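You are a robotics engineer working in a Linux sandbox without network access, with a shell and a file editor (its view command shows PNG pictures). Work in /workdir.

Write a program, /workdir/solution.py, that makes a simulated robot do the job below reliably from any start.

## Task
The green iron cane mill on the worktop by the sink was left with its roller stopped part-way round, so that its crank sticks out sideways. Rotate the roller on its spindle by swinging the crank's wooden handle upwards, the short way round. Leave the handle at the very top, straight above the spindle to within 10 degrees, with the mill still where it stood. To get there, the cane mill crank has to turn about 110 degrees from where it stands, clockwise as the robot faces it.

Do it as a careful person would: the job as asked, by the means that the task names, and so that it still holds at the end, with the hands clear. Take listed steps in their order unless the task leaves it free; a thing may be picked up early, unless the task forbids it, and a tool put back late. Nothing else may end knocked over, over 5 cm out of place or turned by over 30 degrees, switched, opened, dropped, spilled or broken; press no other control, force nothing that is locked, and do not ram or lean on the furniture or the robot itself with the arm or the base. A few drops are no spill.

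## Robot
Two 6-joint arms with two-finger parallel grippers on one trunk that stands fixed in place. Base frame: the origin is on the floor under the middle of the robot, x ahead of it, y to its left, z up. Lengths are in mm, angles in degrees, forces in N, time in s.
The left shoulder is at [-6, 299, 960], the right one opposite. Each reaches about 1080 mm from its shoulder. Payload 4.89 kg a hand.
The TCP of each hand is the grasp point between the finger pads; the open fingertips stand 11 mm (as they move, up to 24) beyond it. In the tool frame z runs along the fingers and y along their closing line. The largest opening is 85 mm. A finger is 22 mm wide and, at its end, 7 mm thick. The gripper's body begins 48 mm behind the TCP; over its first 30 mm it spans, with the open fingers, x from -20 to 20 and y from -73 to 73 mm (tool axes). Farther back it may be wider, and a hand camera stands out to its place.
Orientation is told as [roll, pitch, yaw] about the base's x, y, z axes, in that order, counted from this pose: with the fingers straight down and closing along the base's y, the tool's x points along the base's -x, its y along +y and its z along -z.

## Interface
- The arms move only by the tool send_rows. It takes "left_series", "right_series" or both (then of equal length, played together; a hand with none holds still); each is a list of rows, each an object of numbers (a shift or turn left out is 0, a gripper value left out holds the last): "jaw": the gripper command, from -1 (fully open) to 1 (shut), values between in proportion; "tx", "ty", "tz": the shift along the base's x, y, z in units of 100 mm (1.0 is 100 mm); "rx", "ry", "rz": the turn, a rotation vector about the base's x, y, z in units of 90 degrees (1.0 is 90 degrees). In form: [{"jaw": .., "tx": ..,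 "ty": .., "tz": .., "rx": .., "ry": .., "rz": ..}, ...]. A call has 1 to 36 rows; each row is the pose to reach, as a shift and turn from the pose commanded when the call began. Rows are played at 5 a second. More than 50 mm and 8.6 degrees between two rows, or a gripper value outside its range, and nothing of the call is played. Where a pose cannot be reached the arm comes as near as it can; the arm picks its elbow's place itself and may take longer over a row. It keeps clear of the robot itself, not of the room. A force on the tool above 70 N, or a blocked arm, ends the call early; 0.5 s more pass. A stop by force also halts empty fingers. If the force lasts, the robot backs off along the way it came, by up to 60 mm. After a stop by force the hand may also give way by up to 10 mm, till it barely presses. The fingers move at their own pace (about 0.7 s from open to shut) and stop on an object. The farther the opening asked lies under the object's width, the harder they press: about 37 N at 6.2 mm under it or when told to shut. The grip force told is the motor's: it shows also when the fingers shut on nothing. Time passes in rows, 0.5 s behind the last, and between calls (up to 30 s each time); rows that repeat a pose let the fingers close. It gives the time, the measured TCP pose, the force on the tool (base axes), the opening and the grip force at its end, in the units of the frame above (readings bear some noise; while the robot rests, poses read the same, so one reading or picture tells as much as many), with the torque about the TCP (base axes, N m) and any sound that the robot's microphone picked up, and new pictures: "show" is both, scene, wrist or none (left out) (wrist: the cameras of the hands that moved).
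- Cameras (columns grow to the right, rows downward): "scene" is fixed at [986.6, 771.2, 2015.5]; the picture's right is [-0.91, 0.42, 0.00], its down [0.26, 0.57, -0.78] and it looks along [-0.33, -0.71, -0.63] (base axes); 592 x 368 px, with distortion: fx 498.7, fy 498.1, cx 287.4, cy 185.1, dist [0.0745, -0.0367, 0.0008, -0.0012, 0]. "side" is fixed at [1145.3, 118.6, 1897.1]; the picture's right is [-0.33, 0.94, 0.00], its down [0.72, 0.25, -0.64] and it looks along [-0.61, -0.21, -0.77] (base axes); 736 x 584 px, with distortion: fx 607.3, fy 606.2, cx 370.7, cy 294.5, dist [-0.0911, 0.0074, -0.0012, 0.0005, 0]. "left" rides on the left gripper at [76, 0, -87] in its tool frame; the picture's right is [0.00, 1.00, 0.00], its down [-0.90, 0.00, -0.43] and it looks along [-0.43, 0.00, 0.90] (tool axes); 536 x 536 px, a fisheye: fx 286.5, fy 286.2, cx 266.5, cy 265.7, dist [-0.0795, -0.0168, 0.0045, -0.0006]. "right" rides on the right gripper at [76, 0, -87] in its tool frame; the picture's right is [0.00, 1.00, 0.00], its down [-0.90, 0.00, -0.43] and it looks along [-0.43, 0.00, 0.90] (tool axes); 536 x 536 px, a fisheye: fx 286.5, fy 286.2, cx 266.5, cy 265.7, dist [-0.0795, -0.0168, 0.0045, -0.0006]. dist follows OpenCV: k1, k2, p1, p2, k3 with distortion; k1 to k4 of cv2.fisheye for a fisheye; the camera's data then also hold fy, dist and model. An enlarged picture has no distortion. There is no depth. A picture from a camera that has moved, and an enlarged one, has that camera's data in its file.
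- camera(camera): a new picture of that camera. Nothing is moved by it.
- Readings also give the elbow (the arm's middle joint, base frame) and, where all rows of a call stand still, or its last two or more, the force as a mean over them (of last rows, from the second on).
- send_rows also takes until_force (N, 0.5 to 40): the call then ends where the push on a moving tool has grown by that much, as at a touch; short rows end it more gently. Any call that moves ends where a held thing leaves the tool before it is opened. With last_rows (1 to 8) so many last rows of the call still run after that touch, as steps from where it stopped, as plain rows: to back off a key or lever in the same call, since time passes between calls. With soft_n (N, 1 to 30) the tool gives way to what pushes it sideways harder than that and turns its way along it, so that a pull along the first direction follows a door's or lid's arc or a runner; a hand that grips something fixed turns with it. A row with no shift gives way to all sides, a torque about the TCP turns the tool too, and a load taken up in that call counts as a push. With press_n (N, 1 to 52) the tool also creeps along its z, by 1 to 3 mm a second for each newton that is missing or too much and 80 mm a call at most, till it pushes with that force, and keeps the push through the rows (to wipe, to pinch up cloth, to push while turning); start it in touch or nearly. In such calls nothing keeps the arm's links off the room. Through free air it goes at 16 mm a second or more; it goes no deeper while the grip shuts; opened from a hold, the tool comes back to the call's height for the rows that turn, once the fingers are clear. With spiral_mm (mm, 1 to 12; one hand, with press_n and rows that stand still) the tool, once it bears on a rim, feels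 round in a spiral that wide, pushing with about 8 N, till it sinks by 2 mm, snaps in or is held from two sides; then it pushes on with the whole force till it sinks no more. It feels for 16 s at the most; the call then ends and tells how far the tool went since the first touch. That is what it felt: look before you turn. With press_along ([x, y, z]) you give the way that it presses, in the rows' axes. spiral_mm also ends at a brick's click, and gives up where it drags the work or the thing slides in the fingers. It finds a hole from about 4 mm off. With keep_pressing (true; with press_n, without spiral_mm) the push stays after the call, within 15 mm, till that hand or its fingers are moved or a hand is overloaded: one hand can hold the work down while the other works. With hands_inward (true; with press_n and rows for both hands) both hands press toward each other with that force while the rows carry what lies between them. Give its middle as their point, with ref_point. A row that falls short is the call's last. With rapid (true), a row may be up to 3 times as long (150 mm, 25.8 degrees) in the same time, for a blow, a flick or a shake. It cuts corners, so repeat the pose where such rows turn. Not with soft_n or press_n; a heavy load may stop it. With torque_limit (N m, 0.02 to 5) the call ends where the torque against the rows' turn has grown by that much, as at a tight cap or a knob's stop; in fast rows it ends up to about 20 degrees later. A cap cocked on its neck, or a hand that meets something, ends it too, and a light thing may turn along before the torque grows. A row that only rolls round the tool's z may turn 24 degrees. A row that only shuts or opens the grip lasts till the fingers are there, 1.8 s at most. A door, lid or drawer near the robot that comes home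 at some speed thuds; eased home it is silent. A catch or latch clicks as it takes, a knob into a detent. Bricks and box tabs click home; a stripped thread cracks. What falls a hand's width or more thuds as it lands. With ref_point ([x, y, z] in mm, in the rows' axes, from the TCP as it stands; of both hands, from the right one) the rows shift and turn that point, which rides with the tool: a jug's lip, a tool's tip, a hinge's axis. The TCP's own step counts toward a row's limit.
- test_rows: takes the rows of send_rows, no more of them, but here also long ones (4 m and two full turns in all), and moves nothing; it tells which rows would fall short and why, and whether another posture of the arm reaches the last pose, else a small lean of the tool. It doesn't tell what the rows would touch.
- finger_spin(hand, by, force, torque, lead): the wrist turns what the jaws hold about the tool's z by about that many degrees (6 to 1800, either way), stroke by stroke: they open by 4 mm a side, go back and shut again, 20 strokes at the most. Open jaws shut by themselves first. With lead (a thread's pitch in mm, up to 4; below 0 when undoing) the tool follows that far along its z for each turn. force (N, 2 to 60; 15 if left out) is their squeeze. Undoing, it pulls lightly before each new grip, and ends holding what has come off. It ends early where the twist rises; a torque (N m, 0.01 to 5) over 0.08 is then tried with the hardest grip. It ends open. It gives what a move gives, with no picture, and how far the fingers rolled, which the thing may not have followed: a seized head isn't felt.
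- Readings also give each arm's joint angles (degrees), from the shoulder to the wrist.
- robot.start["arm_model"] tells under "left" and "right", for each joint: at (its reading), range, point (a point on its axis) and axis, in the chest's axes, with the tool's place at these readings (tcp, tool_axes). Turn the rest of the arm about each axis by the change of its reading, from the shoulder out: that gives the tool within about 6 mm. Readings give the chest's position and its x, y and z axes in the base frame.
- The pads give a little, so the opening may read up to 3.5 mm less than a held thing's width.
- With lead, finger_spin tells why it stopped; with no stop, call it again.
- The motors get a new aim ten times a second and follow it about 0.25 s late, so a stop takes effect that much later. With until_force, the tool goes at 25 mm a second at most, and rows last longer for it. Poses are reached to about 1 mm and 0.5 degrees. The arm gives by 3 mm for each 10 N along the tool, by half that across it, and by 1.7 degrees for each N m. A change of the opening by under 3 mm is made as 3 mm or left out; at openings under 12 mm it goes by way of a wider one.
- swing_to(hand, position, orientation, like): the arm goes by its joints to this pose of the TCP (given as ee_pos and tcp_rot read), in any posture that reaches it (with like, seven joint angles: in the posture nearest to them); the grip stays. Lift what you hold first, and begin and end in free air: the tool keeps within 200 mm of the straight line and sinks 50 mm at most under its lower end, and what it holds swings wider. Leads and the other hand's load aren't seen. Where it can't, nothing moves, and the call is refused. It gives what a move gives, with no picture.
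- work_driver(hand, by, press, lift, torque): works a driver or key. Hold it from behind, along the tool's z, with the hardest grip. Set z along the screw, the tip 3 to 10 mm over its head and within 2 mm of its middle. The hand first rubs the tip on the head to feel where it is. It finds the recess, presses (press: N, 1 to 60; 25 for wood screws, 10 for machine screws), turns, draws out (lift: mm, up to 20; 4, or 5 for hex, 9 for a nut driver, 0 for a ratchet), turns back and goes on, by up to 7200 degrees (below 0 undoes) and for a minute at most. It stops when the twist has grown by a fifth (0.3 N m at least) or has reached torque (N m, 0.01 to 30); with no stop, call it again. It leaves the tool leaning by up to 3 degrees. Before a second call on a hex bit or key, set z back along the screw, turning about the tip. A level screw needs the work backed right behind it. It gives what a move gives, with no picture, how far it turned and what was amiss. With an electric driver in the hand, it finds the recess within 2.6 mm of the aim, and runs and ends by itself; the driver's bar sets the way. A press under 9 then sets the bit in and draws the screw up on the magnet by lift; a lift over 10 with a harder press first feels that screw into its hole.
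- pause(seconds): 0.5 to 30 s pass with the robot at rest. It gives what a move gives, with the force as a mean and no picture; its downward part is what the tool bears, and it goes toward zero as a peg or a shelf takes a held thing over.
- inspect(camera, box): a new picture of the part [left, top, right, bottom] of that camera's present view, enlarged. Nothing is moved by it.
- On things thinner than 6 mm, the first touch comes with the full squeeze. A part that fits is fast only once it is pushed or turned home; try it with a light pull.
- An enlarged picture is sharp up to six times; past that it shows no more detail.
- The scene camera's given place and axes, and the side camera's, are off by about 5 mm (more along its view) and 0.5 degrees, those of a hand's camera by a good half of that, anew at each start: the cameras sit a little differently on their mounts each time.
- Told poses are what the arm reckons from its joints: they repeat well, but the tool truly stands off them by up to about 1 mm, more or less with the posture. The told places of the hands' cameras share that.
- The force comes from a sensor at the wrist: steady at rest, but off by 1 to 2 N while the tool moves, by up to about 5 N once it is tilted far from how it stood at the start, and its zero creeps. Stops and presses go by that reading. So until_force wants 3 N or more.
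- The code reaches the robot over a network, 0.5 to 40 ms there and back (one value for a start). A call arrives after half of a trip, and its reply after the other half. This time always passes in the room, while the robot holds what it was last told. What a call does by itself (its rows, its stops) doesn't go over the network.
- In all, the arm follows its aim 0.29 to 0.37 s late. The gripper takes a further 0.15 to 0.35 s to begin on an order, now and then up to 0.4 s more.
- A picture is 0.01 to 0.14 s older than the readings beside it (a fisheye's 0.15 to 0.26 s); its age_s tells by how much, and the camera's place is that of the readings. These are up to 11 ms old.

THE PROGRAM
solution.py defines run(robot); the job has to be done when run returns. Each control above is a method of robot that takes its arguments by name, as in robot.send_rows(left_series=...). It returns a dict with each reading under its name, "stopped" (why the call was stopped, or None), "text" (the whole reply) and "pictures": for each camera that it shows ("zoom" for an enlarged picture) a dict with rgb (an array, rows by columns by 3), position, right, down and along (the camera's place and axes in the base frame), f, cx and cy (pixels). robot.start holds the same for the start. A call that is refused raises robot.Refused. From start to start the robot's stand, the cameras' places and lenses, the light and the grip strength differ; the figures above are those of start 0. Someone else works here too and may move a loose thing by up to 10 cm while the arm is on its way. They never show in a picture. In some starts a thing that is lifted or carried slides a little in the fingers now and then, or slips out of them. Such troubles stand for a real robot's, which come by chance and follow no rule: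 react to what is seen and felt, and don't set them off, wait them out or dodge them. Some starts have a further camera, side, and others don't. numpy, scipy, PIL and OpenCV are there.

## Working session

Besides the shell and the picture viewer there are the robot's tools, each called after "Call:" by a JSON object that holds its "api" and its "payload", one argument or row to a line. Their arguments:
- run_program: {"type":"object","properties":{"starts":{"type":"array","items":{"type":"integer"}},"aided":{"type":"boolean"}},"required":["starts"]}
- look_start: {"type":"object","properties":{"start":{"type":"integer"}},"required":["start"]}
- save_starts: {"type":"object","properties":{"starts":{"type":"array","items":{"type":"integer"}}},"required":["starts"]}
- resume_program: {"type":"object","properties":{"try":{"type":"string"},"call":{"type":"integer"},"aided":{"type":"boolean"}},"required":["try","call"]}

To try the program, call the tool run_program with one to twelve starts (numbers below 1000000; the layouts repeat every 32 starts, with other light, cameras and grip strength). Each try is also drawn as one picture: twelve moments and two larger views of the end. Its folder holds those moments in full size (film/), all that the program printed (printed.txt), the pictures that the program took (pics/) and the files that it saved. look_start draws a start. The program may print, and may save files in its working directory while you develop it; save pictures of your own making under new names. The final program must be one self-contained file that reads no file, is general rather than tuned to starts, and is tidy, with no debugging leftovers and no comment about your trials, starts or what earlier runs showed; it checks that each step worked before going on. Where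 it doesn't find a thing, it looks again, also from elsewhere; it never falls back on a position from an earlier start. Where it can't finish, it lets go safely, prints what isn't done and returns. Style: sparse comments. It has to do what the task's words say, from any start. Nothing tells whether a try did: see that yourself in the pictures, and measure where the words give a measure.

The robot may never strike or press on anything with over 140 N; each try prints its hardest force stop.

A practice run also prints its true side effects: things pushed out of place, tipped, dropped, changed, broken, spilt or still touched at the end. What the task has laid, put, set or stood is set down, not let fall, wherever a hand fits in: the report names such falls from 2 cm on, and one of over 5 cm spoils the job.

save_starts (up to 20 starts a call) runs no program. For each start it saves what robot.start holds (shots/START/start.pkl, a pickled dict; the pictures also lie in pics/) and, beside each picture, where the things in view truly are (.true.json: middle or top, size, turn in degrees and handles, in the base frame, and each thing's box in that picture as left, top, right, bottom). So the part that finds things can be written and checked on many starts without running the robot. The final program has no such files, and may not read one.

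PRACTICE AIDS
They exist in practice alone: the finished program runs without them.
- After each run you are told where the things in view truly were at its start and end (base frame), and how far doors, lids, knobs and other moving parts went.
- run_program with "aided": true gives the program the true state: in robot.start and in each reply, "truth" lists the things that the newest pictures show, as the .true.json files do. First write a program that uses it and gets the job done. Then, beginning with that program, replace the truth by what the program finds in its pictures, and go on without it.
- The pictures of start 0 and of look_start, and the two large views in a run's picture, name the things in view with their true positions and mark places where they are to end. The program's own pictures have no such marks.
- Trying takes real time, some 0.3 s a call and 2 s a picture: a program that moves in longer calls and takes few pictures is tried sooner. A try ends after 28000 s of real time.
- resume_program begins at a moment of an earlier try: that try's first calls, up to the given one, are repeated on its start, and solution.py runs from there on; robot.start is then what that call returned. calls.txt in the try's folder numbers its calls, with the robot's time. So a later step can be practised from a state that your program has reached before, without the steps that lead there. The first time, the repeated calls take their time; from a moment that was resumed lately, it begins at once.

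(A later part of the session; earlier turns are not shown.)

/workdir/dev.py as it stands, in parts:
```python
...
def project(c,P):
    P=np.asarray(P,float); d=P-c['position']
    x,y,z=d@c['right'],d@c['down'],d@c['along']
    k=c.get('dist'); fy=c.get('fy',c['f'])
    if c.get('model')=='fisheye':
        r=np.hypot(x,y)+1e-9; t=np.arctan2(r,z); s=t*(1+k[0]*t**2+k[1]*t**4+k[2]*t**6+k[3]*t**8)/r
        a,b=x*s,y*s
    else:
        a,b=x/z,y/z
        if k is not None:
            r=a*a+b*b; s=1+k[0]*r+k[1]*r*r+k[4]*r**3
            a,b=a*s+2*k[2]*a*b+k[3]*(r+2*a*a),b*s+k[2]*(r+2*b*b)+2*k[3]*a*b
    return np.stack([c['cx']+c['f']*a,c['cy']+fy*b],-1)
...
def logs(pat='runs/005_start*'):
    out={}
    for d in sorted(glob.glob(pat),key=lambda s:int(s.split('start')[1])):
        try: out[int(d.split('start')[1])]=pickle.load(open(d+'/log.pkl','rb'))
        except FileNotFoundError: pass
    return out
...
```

View /workdir/m0.png

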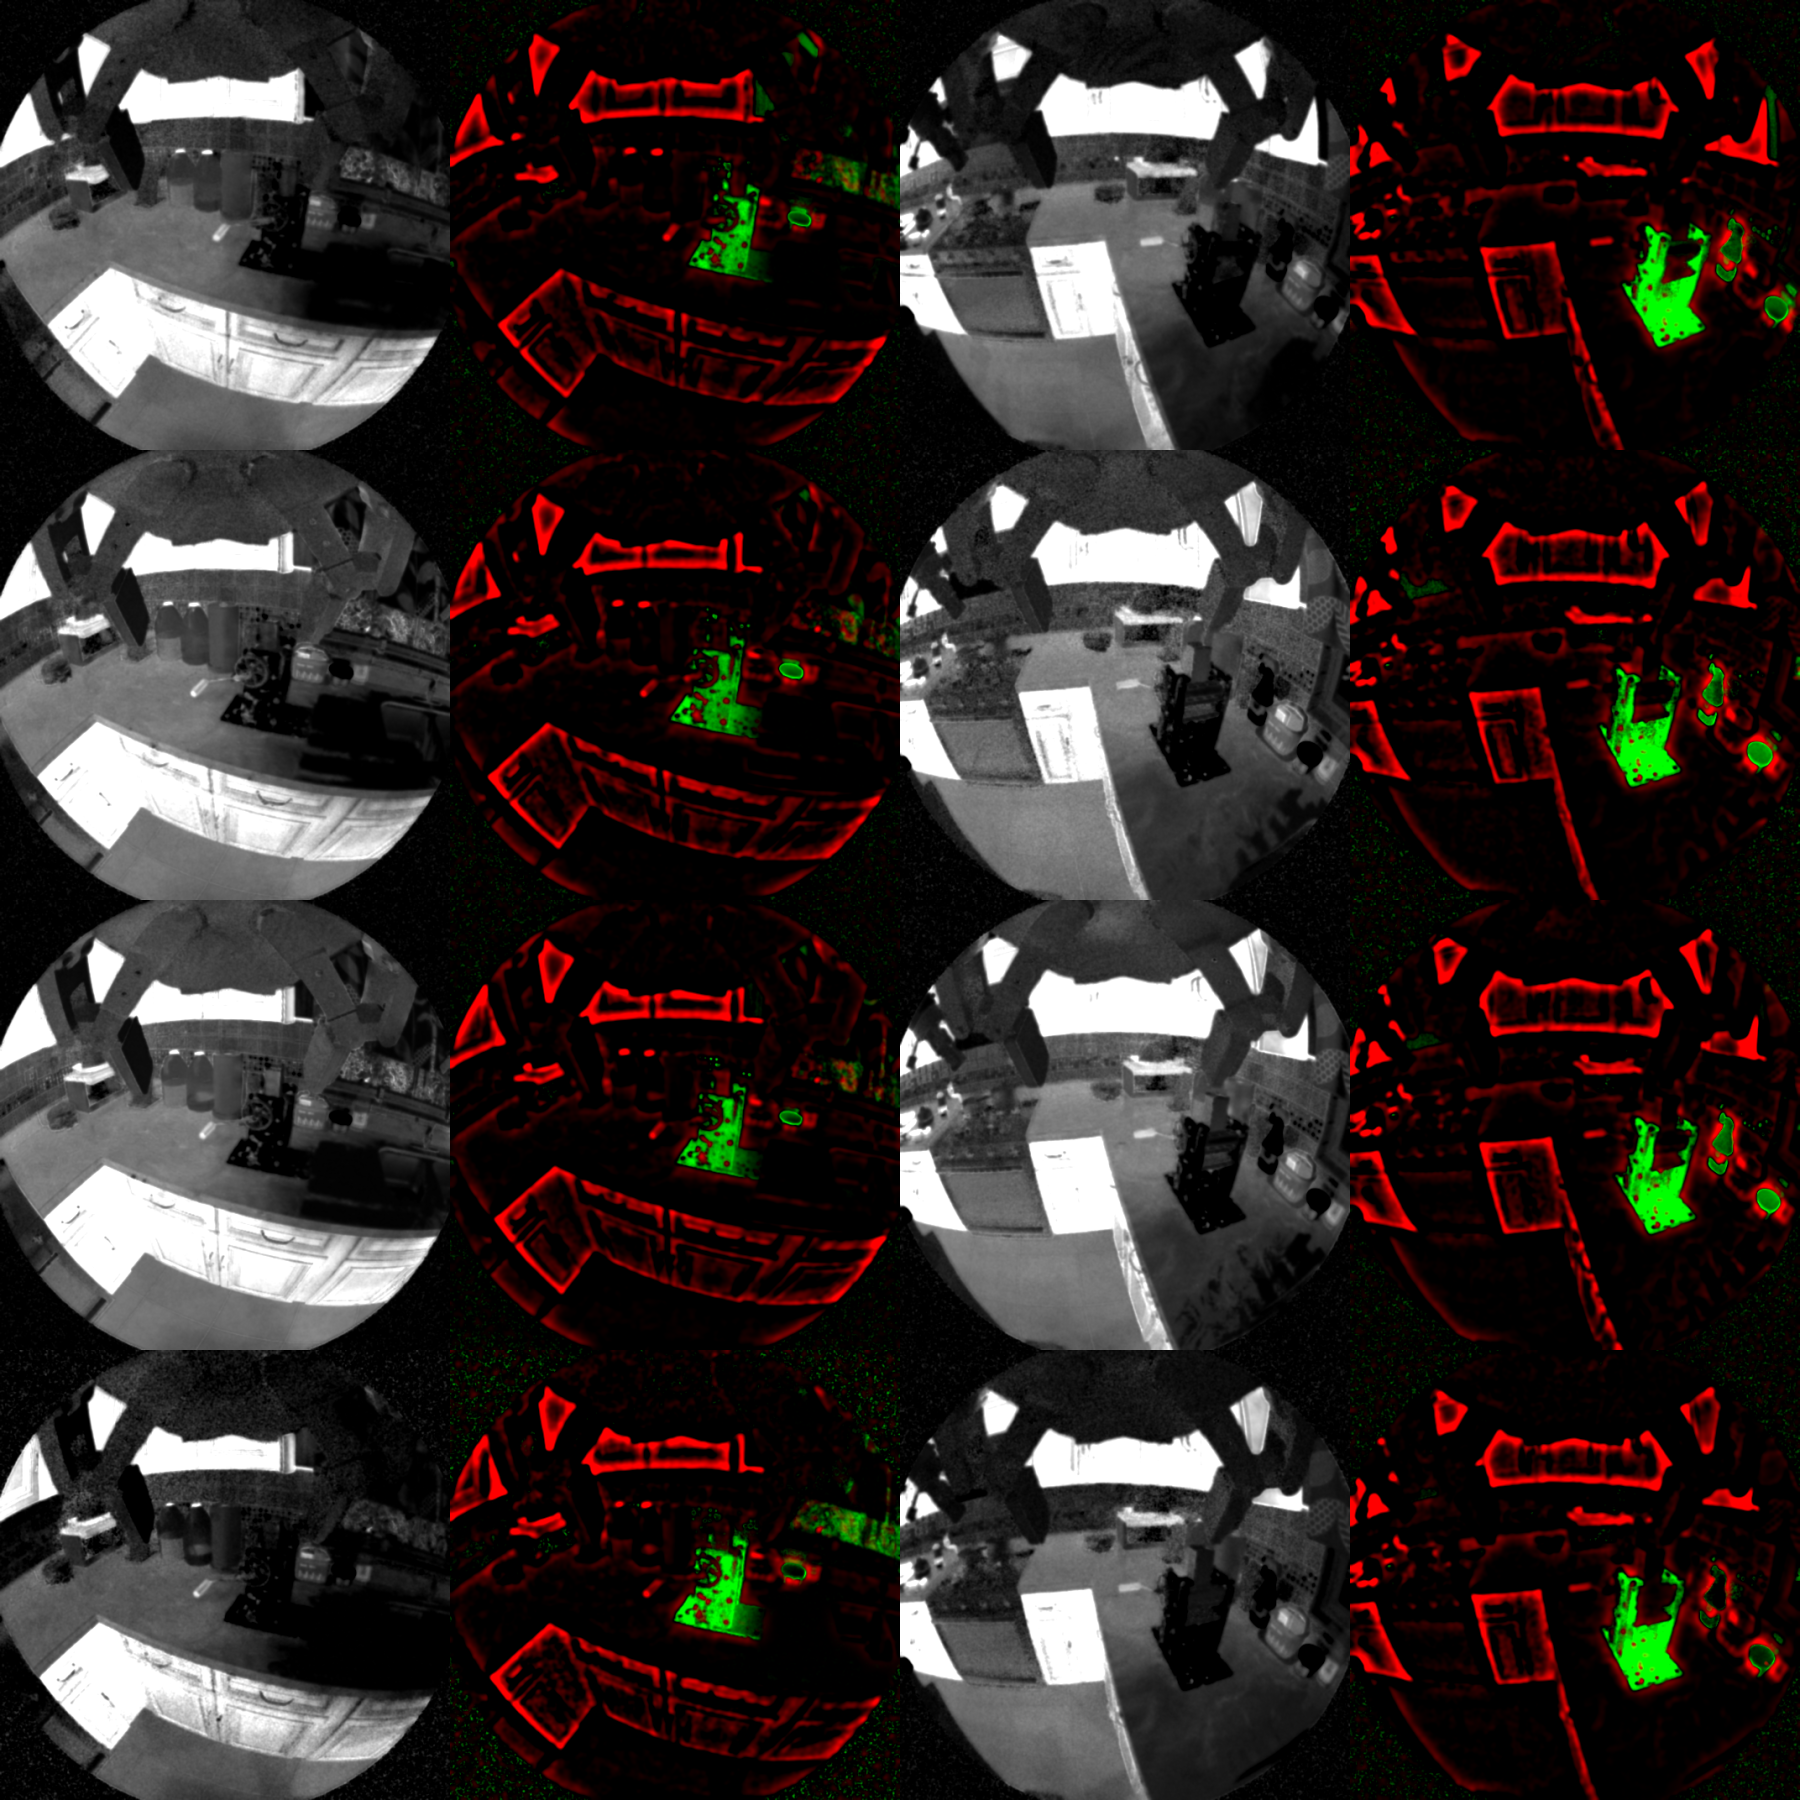

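```bash
cd /workdir; cp solution.py collect.py; cat > solution.py <<'EOF'
"""Swing the cane mill's crank up until its wooden handle stands straight above the spindle.

A crank pose is [x, y, z, yaw, angle]: the handle's middle, the heading of the spindle into the
mill, and the crank's angle from the top, clockwise as the robot faces it (mm and degrees).
"""
import cv2
import numpy as np
from scipy.ndimage import uniform_filter
from scipy.spatial.transform import Rotation

X, Y, UP = np.eye(3)
FINGERS_DOWN = np.diag([-1.0, 1.0, -1.0])
OPEN, SHUT = -1.0, 1.0

# The mill's shape; depths run along the spindle from the handle's middle.
THROW = 140.0
HANDLE_RADIUS, HANDLE_HALF = 11.0, 32.7
ARM_RADIUS, ARM_DEPTH = 5.0, 37.0
RIM_RADIUS, RIM_TUBE, RIM_DEPTH = 44.6, 5.4, 61.0
# Points on the green side plate and foot: depth, and left of and above the spindle.
BODY = np.array([(75, u, z) for u in (20, -15, -50, -75) for z in range(-185, 46, 25)
                 if np.hypot(u, z) > 55]
                + [(s, u, -200) for s in (85, 130, 175, 220) for u in (85, 55, -120, -150, -185)], float)

# Searching: how far to the side the hand cameras stand, their height, and where they look.
SURVEYS = [(260, 1430, (800, 0, 1000)), (200, 1530, (750, -250, 1000)), (320, 1350, (750, 250, 1000))]
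# Measuring: bearing and elevation of the camera, seen from the crank.
CLOSE_VIEWS = [((-30, 18), (0, 28), (30, 14)), ((-20, 24), (6, 12), (22, 22))]
VIEW_RANGE = 350.0
STAND_OFF = 150.0
AIM, TOLERANCE = 4.0, 10.0
ROUNDS = 6


class Setback(Exception):
    """A step did not work out, so the mill has to be looked at again."""


def unit(v):
    return v / np.linalg.norm(v, axis=-1, keepdims=True)


def dot(a, b):
    return np.sum(a * b, axis=-1, keepdims=True)


def spin(degrees):
    return Rotation.from_rotvec(degrees, degrees=True).as_matrix()


def turn_between(start, end):
    return Rotation.from_matrix(end @ start.T).as_rotvec(degrees=True)


def wrap(degrees):
    return (degrees + 180) % 360 - 180


def column(start, stop, count):
    return np.linspace(start, stop, count)[:, None]


def grid(low, high, step):
    return np.stack(np.meshgrid(*map(np.arange, low, high, [step] * 3), indexing="ij"), -1).astype(float)


class Crank:
    """Points and directions of one crank pose, or of an array of them."""

    def __init__(self, pose):
        self.pose = pose
        yaw, angle = np.radians(pose[..., 3:4]), np.radians(pose[..., 4:5])
        self.angle = wrap(pose[..., 4])
        self.handle = pose[..., :3]
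        self.axis = np.cos(yaw) * X + np.sin(yaw) * Y
        self.left = np.cross(UP, self.axis)
        self.radial = np.cos(angle) * UP - np.sin(angle) * self.left
        self.spindle = self.handle - THROW * self.radial

    def shifted(self, shift):
        return Crank(self.pose + np.r_[shift, 0, 0])

    def turned(self, degrees):
        handle = self.spindle + THROW * spin(self.axis * degrees) @ self.radial
        return Crank(np.r_[handle, self.pose[3], self.pose[4] + degrees])

    def grasp(self, back=0.0):
        """End-on grasp: the pads push along the swing and the camera faces the spindle."""
        axes = np.c_[-self.radial, np.cross(self.radial, self.axis), self.axis]
        return self.handle - back * self.axis, axes

    def body(self):
        return self.spindle + BODY[:, :1] * self.axis + BODY[:, 1:2] * self.left + BODY[:, 2:] * UP

    def handle_core(self):
        return self.handle + column(-HANDLE_HALF + 6, HANDLE_HALF - 6, 7) * self.axis

    def handle_outline(self, eye):
        side = self.handle + column(-HANDLE_HALF + 2, HANDLE_HALF - 2, 12) * self.axis
        pieces = tube_outline(side, self.axis, HANDLE_RADIUS, eye)
        sight = self.handle - eye
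        away = unit(sight - dot(sight, self.axis) * self.axis) * np.sign(dot(sight, self.axis))
        arc = column(-1.3, 1.3, 8)
        for end in (-1, 1):
            out = end * np.cos(arc) * away + np.sin(arc) * np.cross(self.axis, away)
            points = self.handle + end * HANDLE_HALF * self.axis + HANDLE_RADIUS * out
            normals = unit(np.cross(np.cross(self.axis, out), points - eye))
            pieces.append((points, normals * np.sign(dot(normals, out))))
        return joined(pieces)

    def arm_outline(self, eye):
        line = self.spindle + ARM_DEPTH * self.axis + column(8, THROW - 28, 18) * self.radial
        return joined(tube_outline(line, self.radial, ARM_RADIUS, eye))

    def rim_outline(self, eye):
        arc = column(0, 2 * np.pi, 31)[:-1]
        out = np.cos(arc) * UP + np.sin(arc) * self.left
        ring = self.spindle + RIM_DEPTH * self.axis + RIM_RADIUS * out
        return joined(tube_outline(ring, np.cross(self.axis, out), RIM_TUBE, eye))

    def outlines(self, eye):
        return self.handle_outline(eye), self.arm_outline(eye), self.rim_outline(eye)


def tube_outline(line, direction, radius, eye):
    """Points and outward normals on the two edges of a tube, as seen from eye."""
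    normals = unit(np.cross(direction, line - eye))
    return [(line + side * radius * normals, side * normals) for side in (-1, 1)]


def joined(pieces):
    return [np.concatenate(part, axis=-2) for part in zip(*pieces)]


def project(camera, points):
    """Pixel of each point; far outside the picture where the lens does not see it."""
    offset = points - camera["position"]
    x, y, z = (offset @ camera[name] for name in ("right", "down", "along"))
    across = np.hypot(x, y) + 1e-9
    slant = np.arctan2(across, z)
    k = camera.get("dist")
    if camera.get("model") == "fisheye":
        scale = slant * np.polyval([*k[::-1], 1], slant ** 2) / across
        x, y, seen = x * scale, y * scale, slant < 1.05
    else:
        x, y, seen = x / np.maximum(z, 1), y / np.maximum(z, 1), slant < 0.85
        if k is not None:
            r2 = x * x + y * y
            scale = np.polyval([k[4], k[1], k[0], 1], r2) + 2 * (k[2] * y + k[3] * x)
            x, y = x * scale + k[3] * r2, y * scale + k[2] * r2
    pixels = np.stack([camera["cx"] + camera["f"] * x, camera["cy"] + camera.get("fy", camera["f"]) * y], -1)
    return np.where(seen[..., None], pixels, -1000.0)


class View:
    """One picture, with colour measures that depend little on the light."""

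    def __init__(self, picture):
        self.camera, self.eye = picture, picture["position"]
        self.colour = np.log(cv2.GaussianBlur(picture["rgb"].astype(np.float32), (0, 0), 0.9) + 10)
        red, green, blue = np.moveaxis(self.colour, -1, 0)
        self.orange = red - 0.7 * green - 0.3 * blue
        self.green = np.clip((green - np.maximum(red, blue)) / 0.08, 0, 1)

    def at(self, image, points):
        """Image values at the points; NaN outside the picture."""
        pixels = project(self.camera, points).astype(np.float32)
        values = cv2.remap(image, pixels.reshape(-1, pixels.shape[-2], 2), None, cv2.INTER_LINEAR,
                           borderValue=(np.nan,) * 4)
        return values.reshape(points.shape[:-1] + image.shape[2:])

    def orange_spots(self):
        levels = np.clip(self.orange * 200 + 50, 0, 255).astype(np.uint8)
        spots = (levels.astype(np.float32) - cv2.medianBlur(levels, 41)) / 200
        return cv2.GaussianBlur(np.clip(spots, 0, 0.2), (0, 0), 2.5)

    def step(self, points, normals, width):
        """Size of the colour change across each point."""
        change = self.at(self.colour, points + width * normals) - self.at(self.colour, points - width * normals)
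        return np.linalg.norm(change, axis=-1)


def vote(views, images, points):
    return np.mean([np.nan_to_num(view.at(image, points)) for view, image in zip(views, images)], axis=0)


def handle_score(views, crank, width):
    """How much more orange the handle is than its surroundings."""
    score = 0
    for view in views:
        points, normals = crank.handle_outline(view.eye)
        inside = np.nan_to_num(view.at(view.orange, crank.handle_core())).mean(-1, keepdims=True)
        contrast = inside - view.at(view.orange, points + width * normals)
        score += np.nan_to_num(np.tanh(contrast / 0.3)).mean(-1)
    return score / len(views)


def edge_score(views, crank, width):
    """How strong the edges are along the outlines of the handle, the crank's arm and the wheel."""
    score = 0
    for view in views:
        step = np.nan_to_num(view.step(*joined(crank.outlines(view.eye)), width))
        score += (step / (step + 0.4)).mean(-1)
    return score / len(views)


def support(views, crank):
    """Share of outline points that lie on an edge running their way, for the worst of the parts."""
    shares = []
    for view in views:
        parts = []
        for points, normals in crank.outlines(view.eye):
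            across = view.step(points, normals, 0.8)
            along = view.step(points, unit(np.cross(normals, points - view.eye)), 0.8)
            beside = (view.step(points + 3 * normals, normals, 0.8) + view.step(points - 3 * normals, normals, 0.8)) / 2
            seen = np.isfinite(across + along + beside)
            parts.append(np.sum(across > np.maximum(2 * along, beside) + 0.01) / max(seen.sum(), len(seen) / 2))
        shares.append(parts)
    return np.mean(shares, axis=0).min()


def climb(score, crank, spread, rounds=12):
    """The best-scoring pose nearby, by sampling ever closer around the best samples."""
    random = np.random.default_rng(0)
    pose, covariance = crank.pose, np.diag(np.square(spread))
    for _ in range(rounds):
        poses = random.multivariate_normal(pose, covariance, 150, check_valid="ignore")
        best = poses[np.argsort(-score(Crank(poses[:, None])))[:12]]
        covariance = 0.35 * covariance + 0.65 * (best - pose).T @ (best - pose) / len(best)
        pose = best.mean(axis=0)
    return Crank(pose)


def scan(score, handle, yaws, angles):
    poses = np.array([[*handle, yaw, angle] for yaw in yaws for angle in angles])
    scores = score(Crank(poses[:, None]))
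    return scores.max(), Crank(poses[scores.argmax()])


def find_crank(views):
    """Rough pose from distant views: the green body first, then a wooden handle that fits it."""
    greens = [cv2.GaussianBlur(view.green, (0, 0), 2) for view in views]
    space = grid((300, -900, 700), (1300, 900, 1500), 20)
    bulk = uniform_filter(vote(views, greens, space) ** 2, 9, mode="constant")
    body = space.reshape(-1, 3)[bulk.argmax()]

    space = grid(body - (350, 350, 150), body + 350, 7)
    spots = vote(views, [view.orange_spots() for view in views], space).ravel()
    space = space.reshape(-1, 3)
    heading = np.degrees(np.arctan2(body[1], body[0]))

    def fit(crank):
        return vote(views, greens, crank.body()).mean(-1) + handle_score(views, crank, 8)

    found = []
    for _ in range(10):
        handle = space[spots.argmax()]
        spots[np.linalg.norm(space - handle, axis=1) < 45] = 0
        found.append(scan(fit, handle, heading + np.arange(-90, 91, 10), range(-180, 180, 10)))
    crank = climb(fit, max(found, key=lambda item: item[0])[1], (5, 5, 5, 6, 6))
    if vote(views, greens, crank.body()).mean() < 0.25 or handle_score(views, crank, 8) < 0.2:
        raise Setback("the mill and its handle were not found")
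    return crank


def refine(views, crank, spread):
    crank = climb(lambda c: edge_score(views, c, 2.0), crank, spread)
    return climb(lambda c: edge_score(views, c, 0.8), crank, np.minimum(spread, 0.7))


def fit_crank(views, rough):
    """Exact pose from close views: the handle by its colour, then all parts by their edges."""
    crank = climb(lambda c: handle_score(views, c, 6), rough, (15, 15, 15, 8, 0))
    crank = climb(lambda c: handle_score(views, c, 2), crank, (3, 3, 3, 3, 0))
    yaws = crank.pose[3] + np.arange(-6, 7, 2)
    crank = scan(lambda c: edge_score(views, c, 2.0), crank.handle, yaws, np.arange(-180, 180, 1.5))[1]
    crank = refine(views, crank, (2, 2, 2, 1.5, 1))
    if support(views, crank) < 0.4:
        raise Setback("the crank was not made out from close by")
    return crank
EOF
cat > t1.py <<'EOF'
from dev import logs, grid as mosaic
import solution as S, numpy as np, time, sys, cv2
def truth(l,ang):
    c=S.Crank(np.r_[0,0,0,-45,ang-180.]); return S.Crank(np.r_[l['pivot']-71.2*c.axis+140*c.radial,-45,ang-180])
if __name__=='__main__':
  L=logs(); ims=[]
  for k,l in L.items():
    T=truth(l,69.9)
    for cams in (('left','right','scene','side'),('left','right','scene'),('left','right')):
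        V=[S.View(l['survey'][c]) for c in cams]; t=time.time()
        try: c=S.find_crank(V)
        except S.Setback as e: print(k,cams,e); continue
        print(k,len(cams),(c.pose-T.pose).round(0),S.vote(V,[v.green for v in V],c.body()).mean().round(2),S.handle_score(V,c,8).round(2),round(time.time()-t,1),end=' | ')
    print()
    if k==0:
        for p in list(l['survey'].values())+l['sets'][0]['pics'][:2]:
            im=p['rgb'].copy()
            for u in S.project(p,T.body()): cv2.circle(im,tuple(u.round().astype(int)),1,(255,0,255),-1)
            ims.append(cv2.resize(im,(536,536)))
  mosaic(ims,3,'m1.png')
EOF
python3 t1.py
```

```text
0 4 [-0. -2. -2.  1.  4.] 0.75 0.44 0.6 | 0 3 [15.  1. -8.  1.  4.] 0.79 0.6 0.4 | 0 2 [ 24.  -1. -12.   4.   9.] 0.85 0.52 0.3 | 
1 4 [ 1. -0. -3.  0.  6.] 0.78 0.61 0.5 | 1 3 [-5.  2.  0. 12. 15.] 0.82 0.54 0.4 | 1 2 [ 5.  3. -7.  4.  8.] 0.96 0.56 0.3 | 
2 4 [  2.   3. -13.  -1.   1.] 0.72 0.51 0.5 | 2 3 [ 3.  5. -8.  1.  5.] 0.81 0.52 0.4 | 2 2 [ 22.   2. -20.   3.   8.] 0.95 0.47 0.3 | 
3 4 [-1. -0. -0.  1.  7.] 0.81 0.55 0.5 | 3 3 [-7.  3. -2.  0.  2.] 0.85 0.56 0.4 | 3 2 [ 2.  1. -7.  6.  9.] 0.95 0.52 0.4 | 
5 4 [ 2.  6. -1.  2.  7.] 0.61 0.56 0.5 | 5 3 [-1.  7.  1.  6. 10.] 0.64 0.51 0.4 | 5 2 [-3.  7.  2.  7. 10.] 0.82 0.45 0.3 | 
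7 4 [ 2.  1. -6.  0.  3.] 0.72 0.6 0.5 | 7 3 [-5.  4. -5. -1.  1.] 0.81 0.57 0.4 | 7 2 [ 3.  2. -8.  5.  7.] 0.93 0.51 0.3 | 
9 4 [2. 1. 1. 1. 7.] 0.62 0.55 0.5 | 9 3 [ 13.   5. -11.   1.   5.] 0.67 0.58 0.4 | 9 2 [ 14.   3. -12.   4.   8.] 0.81 0.54 0.3 | 
13 4 [ 7.  5. -6.  1.  6.] 0.64 0.52 0.5 | 13 3 [ 8.  6. -6.  1.  5.] 0.72 0.52 0.4 | 13 2 [-8. 10.  1.  8.  9.] 0.79 0.51 0.3 | 
18 4 [ 3. -0. -3.  3.  7.] 0.81 0.52 0.5 | 18 3 [ 3.  1. -4.  3.  5.] 0.84 0.55 0.5 | 18 2 [12.  2. -9.  3.  6.] 0.97 0.52 0.3 | 
22 4 [ 9. -1. -7.  0.  5.] 0.79 0.58 0.6 | 22 3 [ 4.  2. -5.  1.  5.] 0.84 0.58 0.4 | 22 2 [ 12.   2. -12.   5.  10.] 0.88 0.48 0.3 | 
24 4 [-1.  0. -0.  1.  4.] 0.74 0.61 0.6 | 24 3 [-1.  0. -1.  0.  4.] 0.72 0.54 0.4 | 24 2 [ 13.   1. -12.   5.   9.] 0.91 0.53 0.3 | 
38 4 [ 5. -0. -5.  3. 10.] 0.7 0.55 0.5 | 38 3 [ 5. -2. -9.  4.  7.] 0.72 0.56 0.4 | 38 2 [ 15.   2. -16.   4.   8.] 0.88 0.52 0.3 | 
```

View /workdir/m1.png

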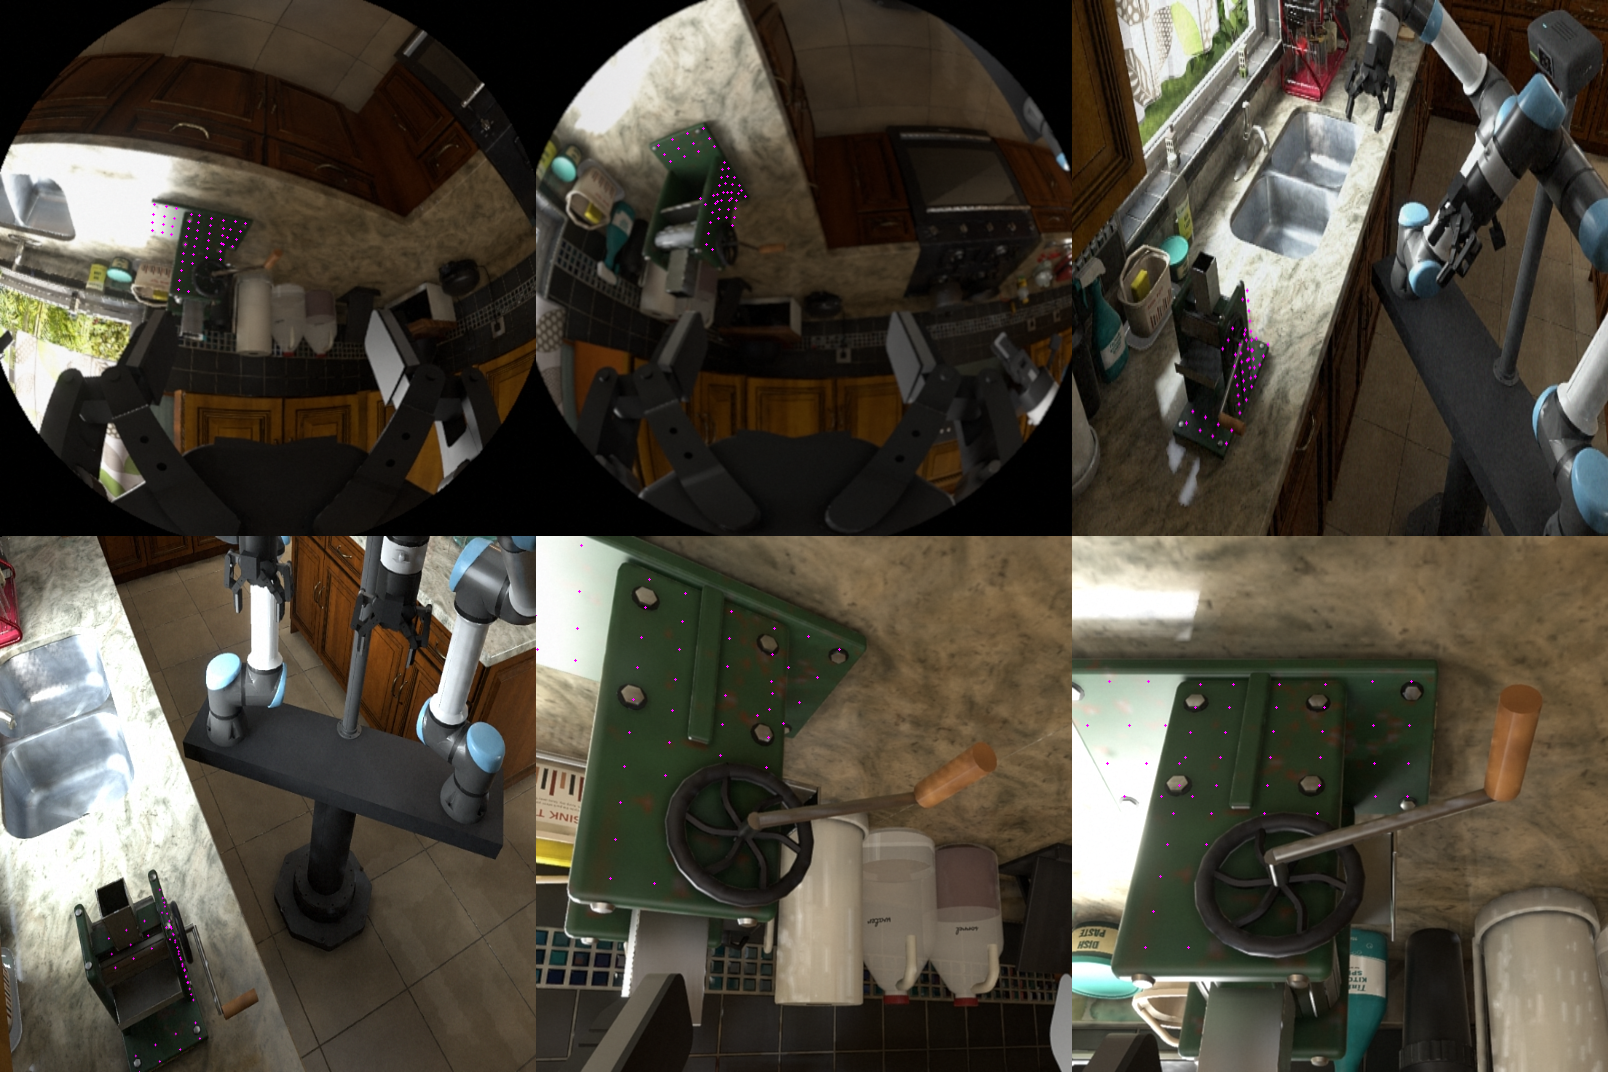

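```bash
cd /workdir; cat > t2.py <<'EOF'
from dev import logs
from t1 import truth
import solution as S, numpy as np, time
np.set_printoptions(suppress=True,linewidth=200)
L=logs(); rng=np.random.default_rng(1)
for k,l in L.items():
    for s in l['sets']:
        T=truth(l,s['angle']); V=[S.View(p) for p in s['pics']]
        if s.get('pre'):
            out=[]
            for i in range(4):
                c=S.refine(V,T.shifted(rng.normal(0,3,3)),(4,4,4,.3,.3)); out.append(np.r_[c.pose-T.pose,S.support(V,c)])
            out=np.array(out); bad=[]
            for i in range(6):
                d=S.unit(rng.normal(0,1,3)*[1,1,0])*rng.uniform(25,100)
                c=S.refine(V,T.shifted(d),(4,4,4,.3,.3))
                if np.linalg.norm(c.handle-T.handle)>10: bad.append(S.support(V,c))
            print(k,'pre',np.median(out,0).round(2),np.ptp(out,axis=0).round(1),'bad',np.round(max(bad),2))
            continue
        out=[];fail=0;t=time.time()
        for i in range(6):
            r=S.Crank(T.pose+rng.normal(0,1,5)*[12,12,12,8,10])
            try: c=S.fit_crank(V,r); out.append(np.r_[S.wrap(c.pose-T.pose),S.support(V,c)])
            except S.Setback: fail+=1; print('   fail',(r.pose-T.pose).round())
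        t=(time.time()-t)/6
        out=np.array(out)
        bad=[]
        for i in range(5):
            c=S.refine(V,S.Crank(T.pose+rng.normal(0,1,5)*[6,6,6,8,15]*rng.choice([[0,0,0,1,1],[1,1,1,1,1]])),(2,2,2,1.5,1))
            if np.abs(c.pose-T.pose-np.median(out,0)[:5]).max()>3: bad.append(S.support(V,c))
        print(k,round(s['angle']),np.median(out,0).round(2),np.ptp(out,axis=0).round(1),'bad',np.round(max(bad+[0]),2),round(t,1))
EOF
python3 t2.py
```

```text
0 70 [ 3.75  1.26  0.75 -0.36  0.21  0.65] [7.1 7.1 0.5 0.  3.9 0.2] bad 0.41 0.3
0 pre [-10.27   5.32  -0.87   2.28   1.16   0.43] [1.5 0.4 0.4 0.4 0.4 0. ] bad 0.2
0 180 [ 2.21  1.87  1.24 -0.4   0.52  0.65] [0.  0.  0.  0.1 0.1 0. ] bad 0 0.3
1 70 [-3.79  1.31 -3.2   0.22 -0.09  0.67] [0.5 0.6 0.2 1.5 0.8 0.1] bad 0.31 0.3
1 pre [-6.97  3.22  2.49  2.1  -0.12  0.57] [0.3 0.2 0.2 0.1 0.1 0. ] bad 0.33
1 180 [-3.29  1.24 -3.06 -0.17  0.05  0.51] [0.4 0.4 0.2 0.7 0.3 0.1] bad 0.27 0.3
   fail [ -0. -20.  17.  -1.  -6.]
2 70 [-7.4   8.75 -1.5  -0.78 -4.99  0.41] [7.3 7.8 0.2 0.6 4.5 0.2] bad 0.57 0.3
2 pre [-10.37   8.29   1.97   2.85   0.18   0.48] [0.1 0.1 0.  0.  0.  0. ] bad 0.47
   fail [  9. -14.  -4.  -9.  11.]
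2 180 [-1.46  0.93 -0.24 -0.16 -0.04  0.44] [0.  0.1 0.  0.  0.  0. ] bad 0.21 0.3
3 70 [ 0.51  1.33 -5.1  -0.21 -0.5   0.64] [0.3 0.2 0.3 0.2 0.1 0. ] bad 0.32 0.3
3 pre [-9.04  4.72  0.91  2.72  0.21  0.58] [0.4 0.2 0.1 0.2 0.  0. ] bad 0.58
3 180 [-0.21  0.12 -4.42 -0.41  0.03  0.62] [0. 0. 0. 0. 0. 0.] bad 0.28 0.3
   fail [  4.  22.  -0.  -2. -14.]
   fail [ 2. 11. -3.  6.  7.]
   fail [ 5. 21.  9. -2. -7.]
   fail [-10.   6.  -4.  22.  18.]
   fail [ -3.  -4.  20. -15.  -5.]
5 70 [ 0.07  2.36 -1.82  0.24  0.16  0.7 ] [0. 0. 0. 0. 0. 0.] bad 0.13 0.3
5 pre [-7.02  4.51 -0.03  3.15  0.68  0.5 ] [0.2 0.1 0.  0.1 0.  0. ] bad 0.28
   fail [-28.  24. -13.  13.  16.]
5 180 [-0.04  2.32 -2.07 -0.27  0.08  0.62] [0. 0. 0. 0. 0. 0.] bad 0.12 0.3
7 70 [-3.36 -1.11  3.    1.58  0.55  0.56] [0.2 0.1 0.1 0.2 0.  0. ] bad 0.25 0.3
7 pre [-0.46  3.22 -0.42  3.3   0.55  0.37] [0.2 0.1 0.  0.1 0.  0.1] bad 0.18
   fail [-5.  3.  1. 10. 16.]
7 180 [-0.39 -0.17  0.57 -0.7  -0.32  0.46] [0. 0. 0. 0. 0. 0.] bad 0.16 0.3
9 70 [ 1.1   2.53  0.83 -0.25  0.13  0.68] [0. 0. 0. 0. 0. 0.] bad 0 0.4
9 pre [-7.2   7.48 -0.85  2.91  1.03  0.47] [2.4 1.5 0.2 0.5 0.2 0.1] bad 0.23
9 180 [ 0.53  2.07  0.45 -0.11  0.31  0.68] [0. 0. 0. 0. 0. 0.] bad 0.28 0.4
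13 70 [-0.33  0.59 -1.94  0.48  0.11  0.66] [0. 0. 0. 0. 0. 0.] bad 0.29 0.4
13 pre [-5.25  3.41  1.79  2.81  0.58  0.5 ] [1.4 1.1 0.2 0.4 0.1 0. ] bad 0.17
13 180 [-0.35  0.92 -2.36 -0.4   0.17  0.68] [0.1 0.1 0.  0.2 0.1 0. ] bad 0.24 0.3
18 70 [-1.07  0.54  2.25  0.34 -0.25  0.6 ] [0. 0. 0. 0. 0. 0.] bad 0.13 0.3
18 pre [-8.5   9.27 -0.62  3.86  0.74  0.47] [0.8 0.4 0.1 0.2 0.  0. ] bad 0.42
   fail [-0. -4.  7.  3.  2.]
   fail [ -4.  20. -14.  -0.  -6.]
   fail [ 12.  17.  15.   6. -14.]
   fail [25.  6. -1.  0. -3.]
   fail [  5.   4.  -4. -21.  -0.]
   fail [ 6.  6. -2.  4. 10.]
numpy/_core/fromnumeric.py:3860: RuntimeWarning: Mean of empty slice.
  return _methods._mean(a, axis=axis, dtype=dtype,
numpy/_core/_methods.py:144: RuntimeWarning: invalid value encountered in scalar divide
  ret = ret.dtype.type(ret / rcount)
Traceback (most recent call last):
  File "/workdir/t2.py", line 30, in <module>
    if np.abs(c.pose-T.pose-np.median(out,0)[:5]).max()>3: bad.append(S.support(V,c))
                            ~~~~~~~~~~~~~~~~^^^^
IndexError: invalid index to scalar variable.
```

```bash
cd /workdir; cat > t3.py <<'EOF'
from dev import logs, grid as mosaic
from t1 import truth
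import solution as S, numpy as np, cv2
np.set_printoptions(suppress=True,linewidth=200,precision=2)
def draw(p,cs,z=1,gamma=0.6):
    im=cv2.resize((255*(p['rgb']/255.)**gamma).astype(np.uint8),None,fx=z,fy=z,interpolation=cv2.INTER_CUBIC)
    for c,col in zip(cs,((0,255,255),(255,0,255))):
        for u in S.project(p,S.joined(c.outlines(p['position']))[0]): cv2.circle(im,tuple(((u+.5)*z-.5).round().astype(int)),1,col,-1)
    return im
if __name__=='__main__':
  L=logs(); ims=[]
  for k in (2,18,0):
    l=L[k]; s=l['sets'][1]; T=truth(l,69.9); V=[S.View(p) for p in s['pics']]
    c=S.refine(V,T,(4,4,4,.3,.3)); print(c.pose-T.pose)
    ims.append(draw(s['pics'][0],[T,c],2)[20:556,266:802])
  for k,i in ((18,0),(5,0)):
    l=L[k]; s=l['sets'][i]; T=truth(l,s['angle']); V=[S.View(p) for p in s['pics']]
    c=S.climb(lambda c: S.handle_score(V, c, 6), T, (15, 15, 15, 8, 0)); print(c.pose-T.pose)
    c=S.climb(lambda c: S.handle_score(V, c, 2), c, (3, 3, 3, 3, 0)); print(c.pose-T.pose)
    c=S.scan(lambda c: S.edge_score(V, c, 2.0), c.handle, c.pose[3]+np.arange(-6,7,2), np.arange(-180, 180, 1.5))[1]; print(c.pose-T.pose)
    c=S.refine(V,c,(2,2,2,1.5,1)); print(c.pose-T.pose,S.support(V,c))
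    ims+=[draw(p,[T,c]) for p in s['pics']]
  mosaic(ims,3,'m1.png')
EOF
python3 t3.py
```

```text
[-10.29   8.23   1.97   2.81   0.18]
[-8.66  9.39 -0.61  3.89  0.75]
[-9.04  4.37 -1.08  1.88  1.15]
[-7.18  9.99  7.42  3.15  0.  ]
[-4.38 12.44  7.71  3.99  0.  ]
[-4.38 12.44  7.71 -0.01 -0.9 ]
[-1.07  0.54  2.25  0.34 -0.25] 0.6055555555555555
[-2.77 11.    0.16  3.6   0.  ]
[9.88 4.55 2.52 0.29 0.  ]
[ 9.88  4.55  2.52 -1.71 -2.4 ]
[ 8.68 -6.4  -1.78  0.25 -2.61] 0.29444444444444445
```

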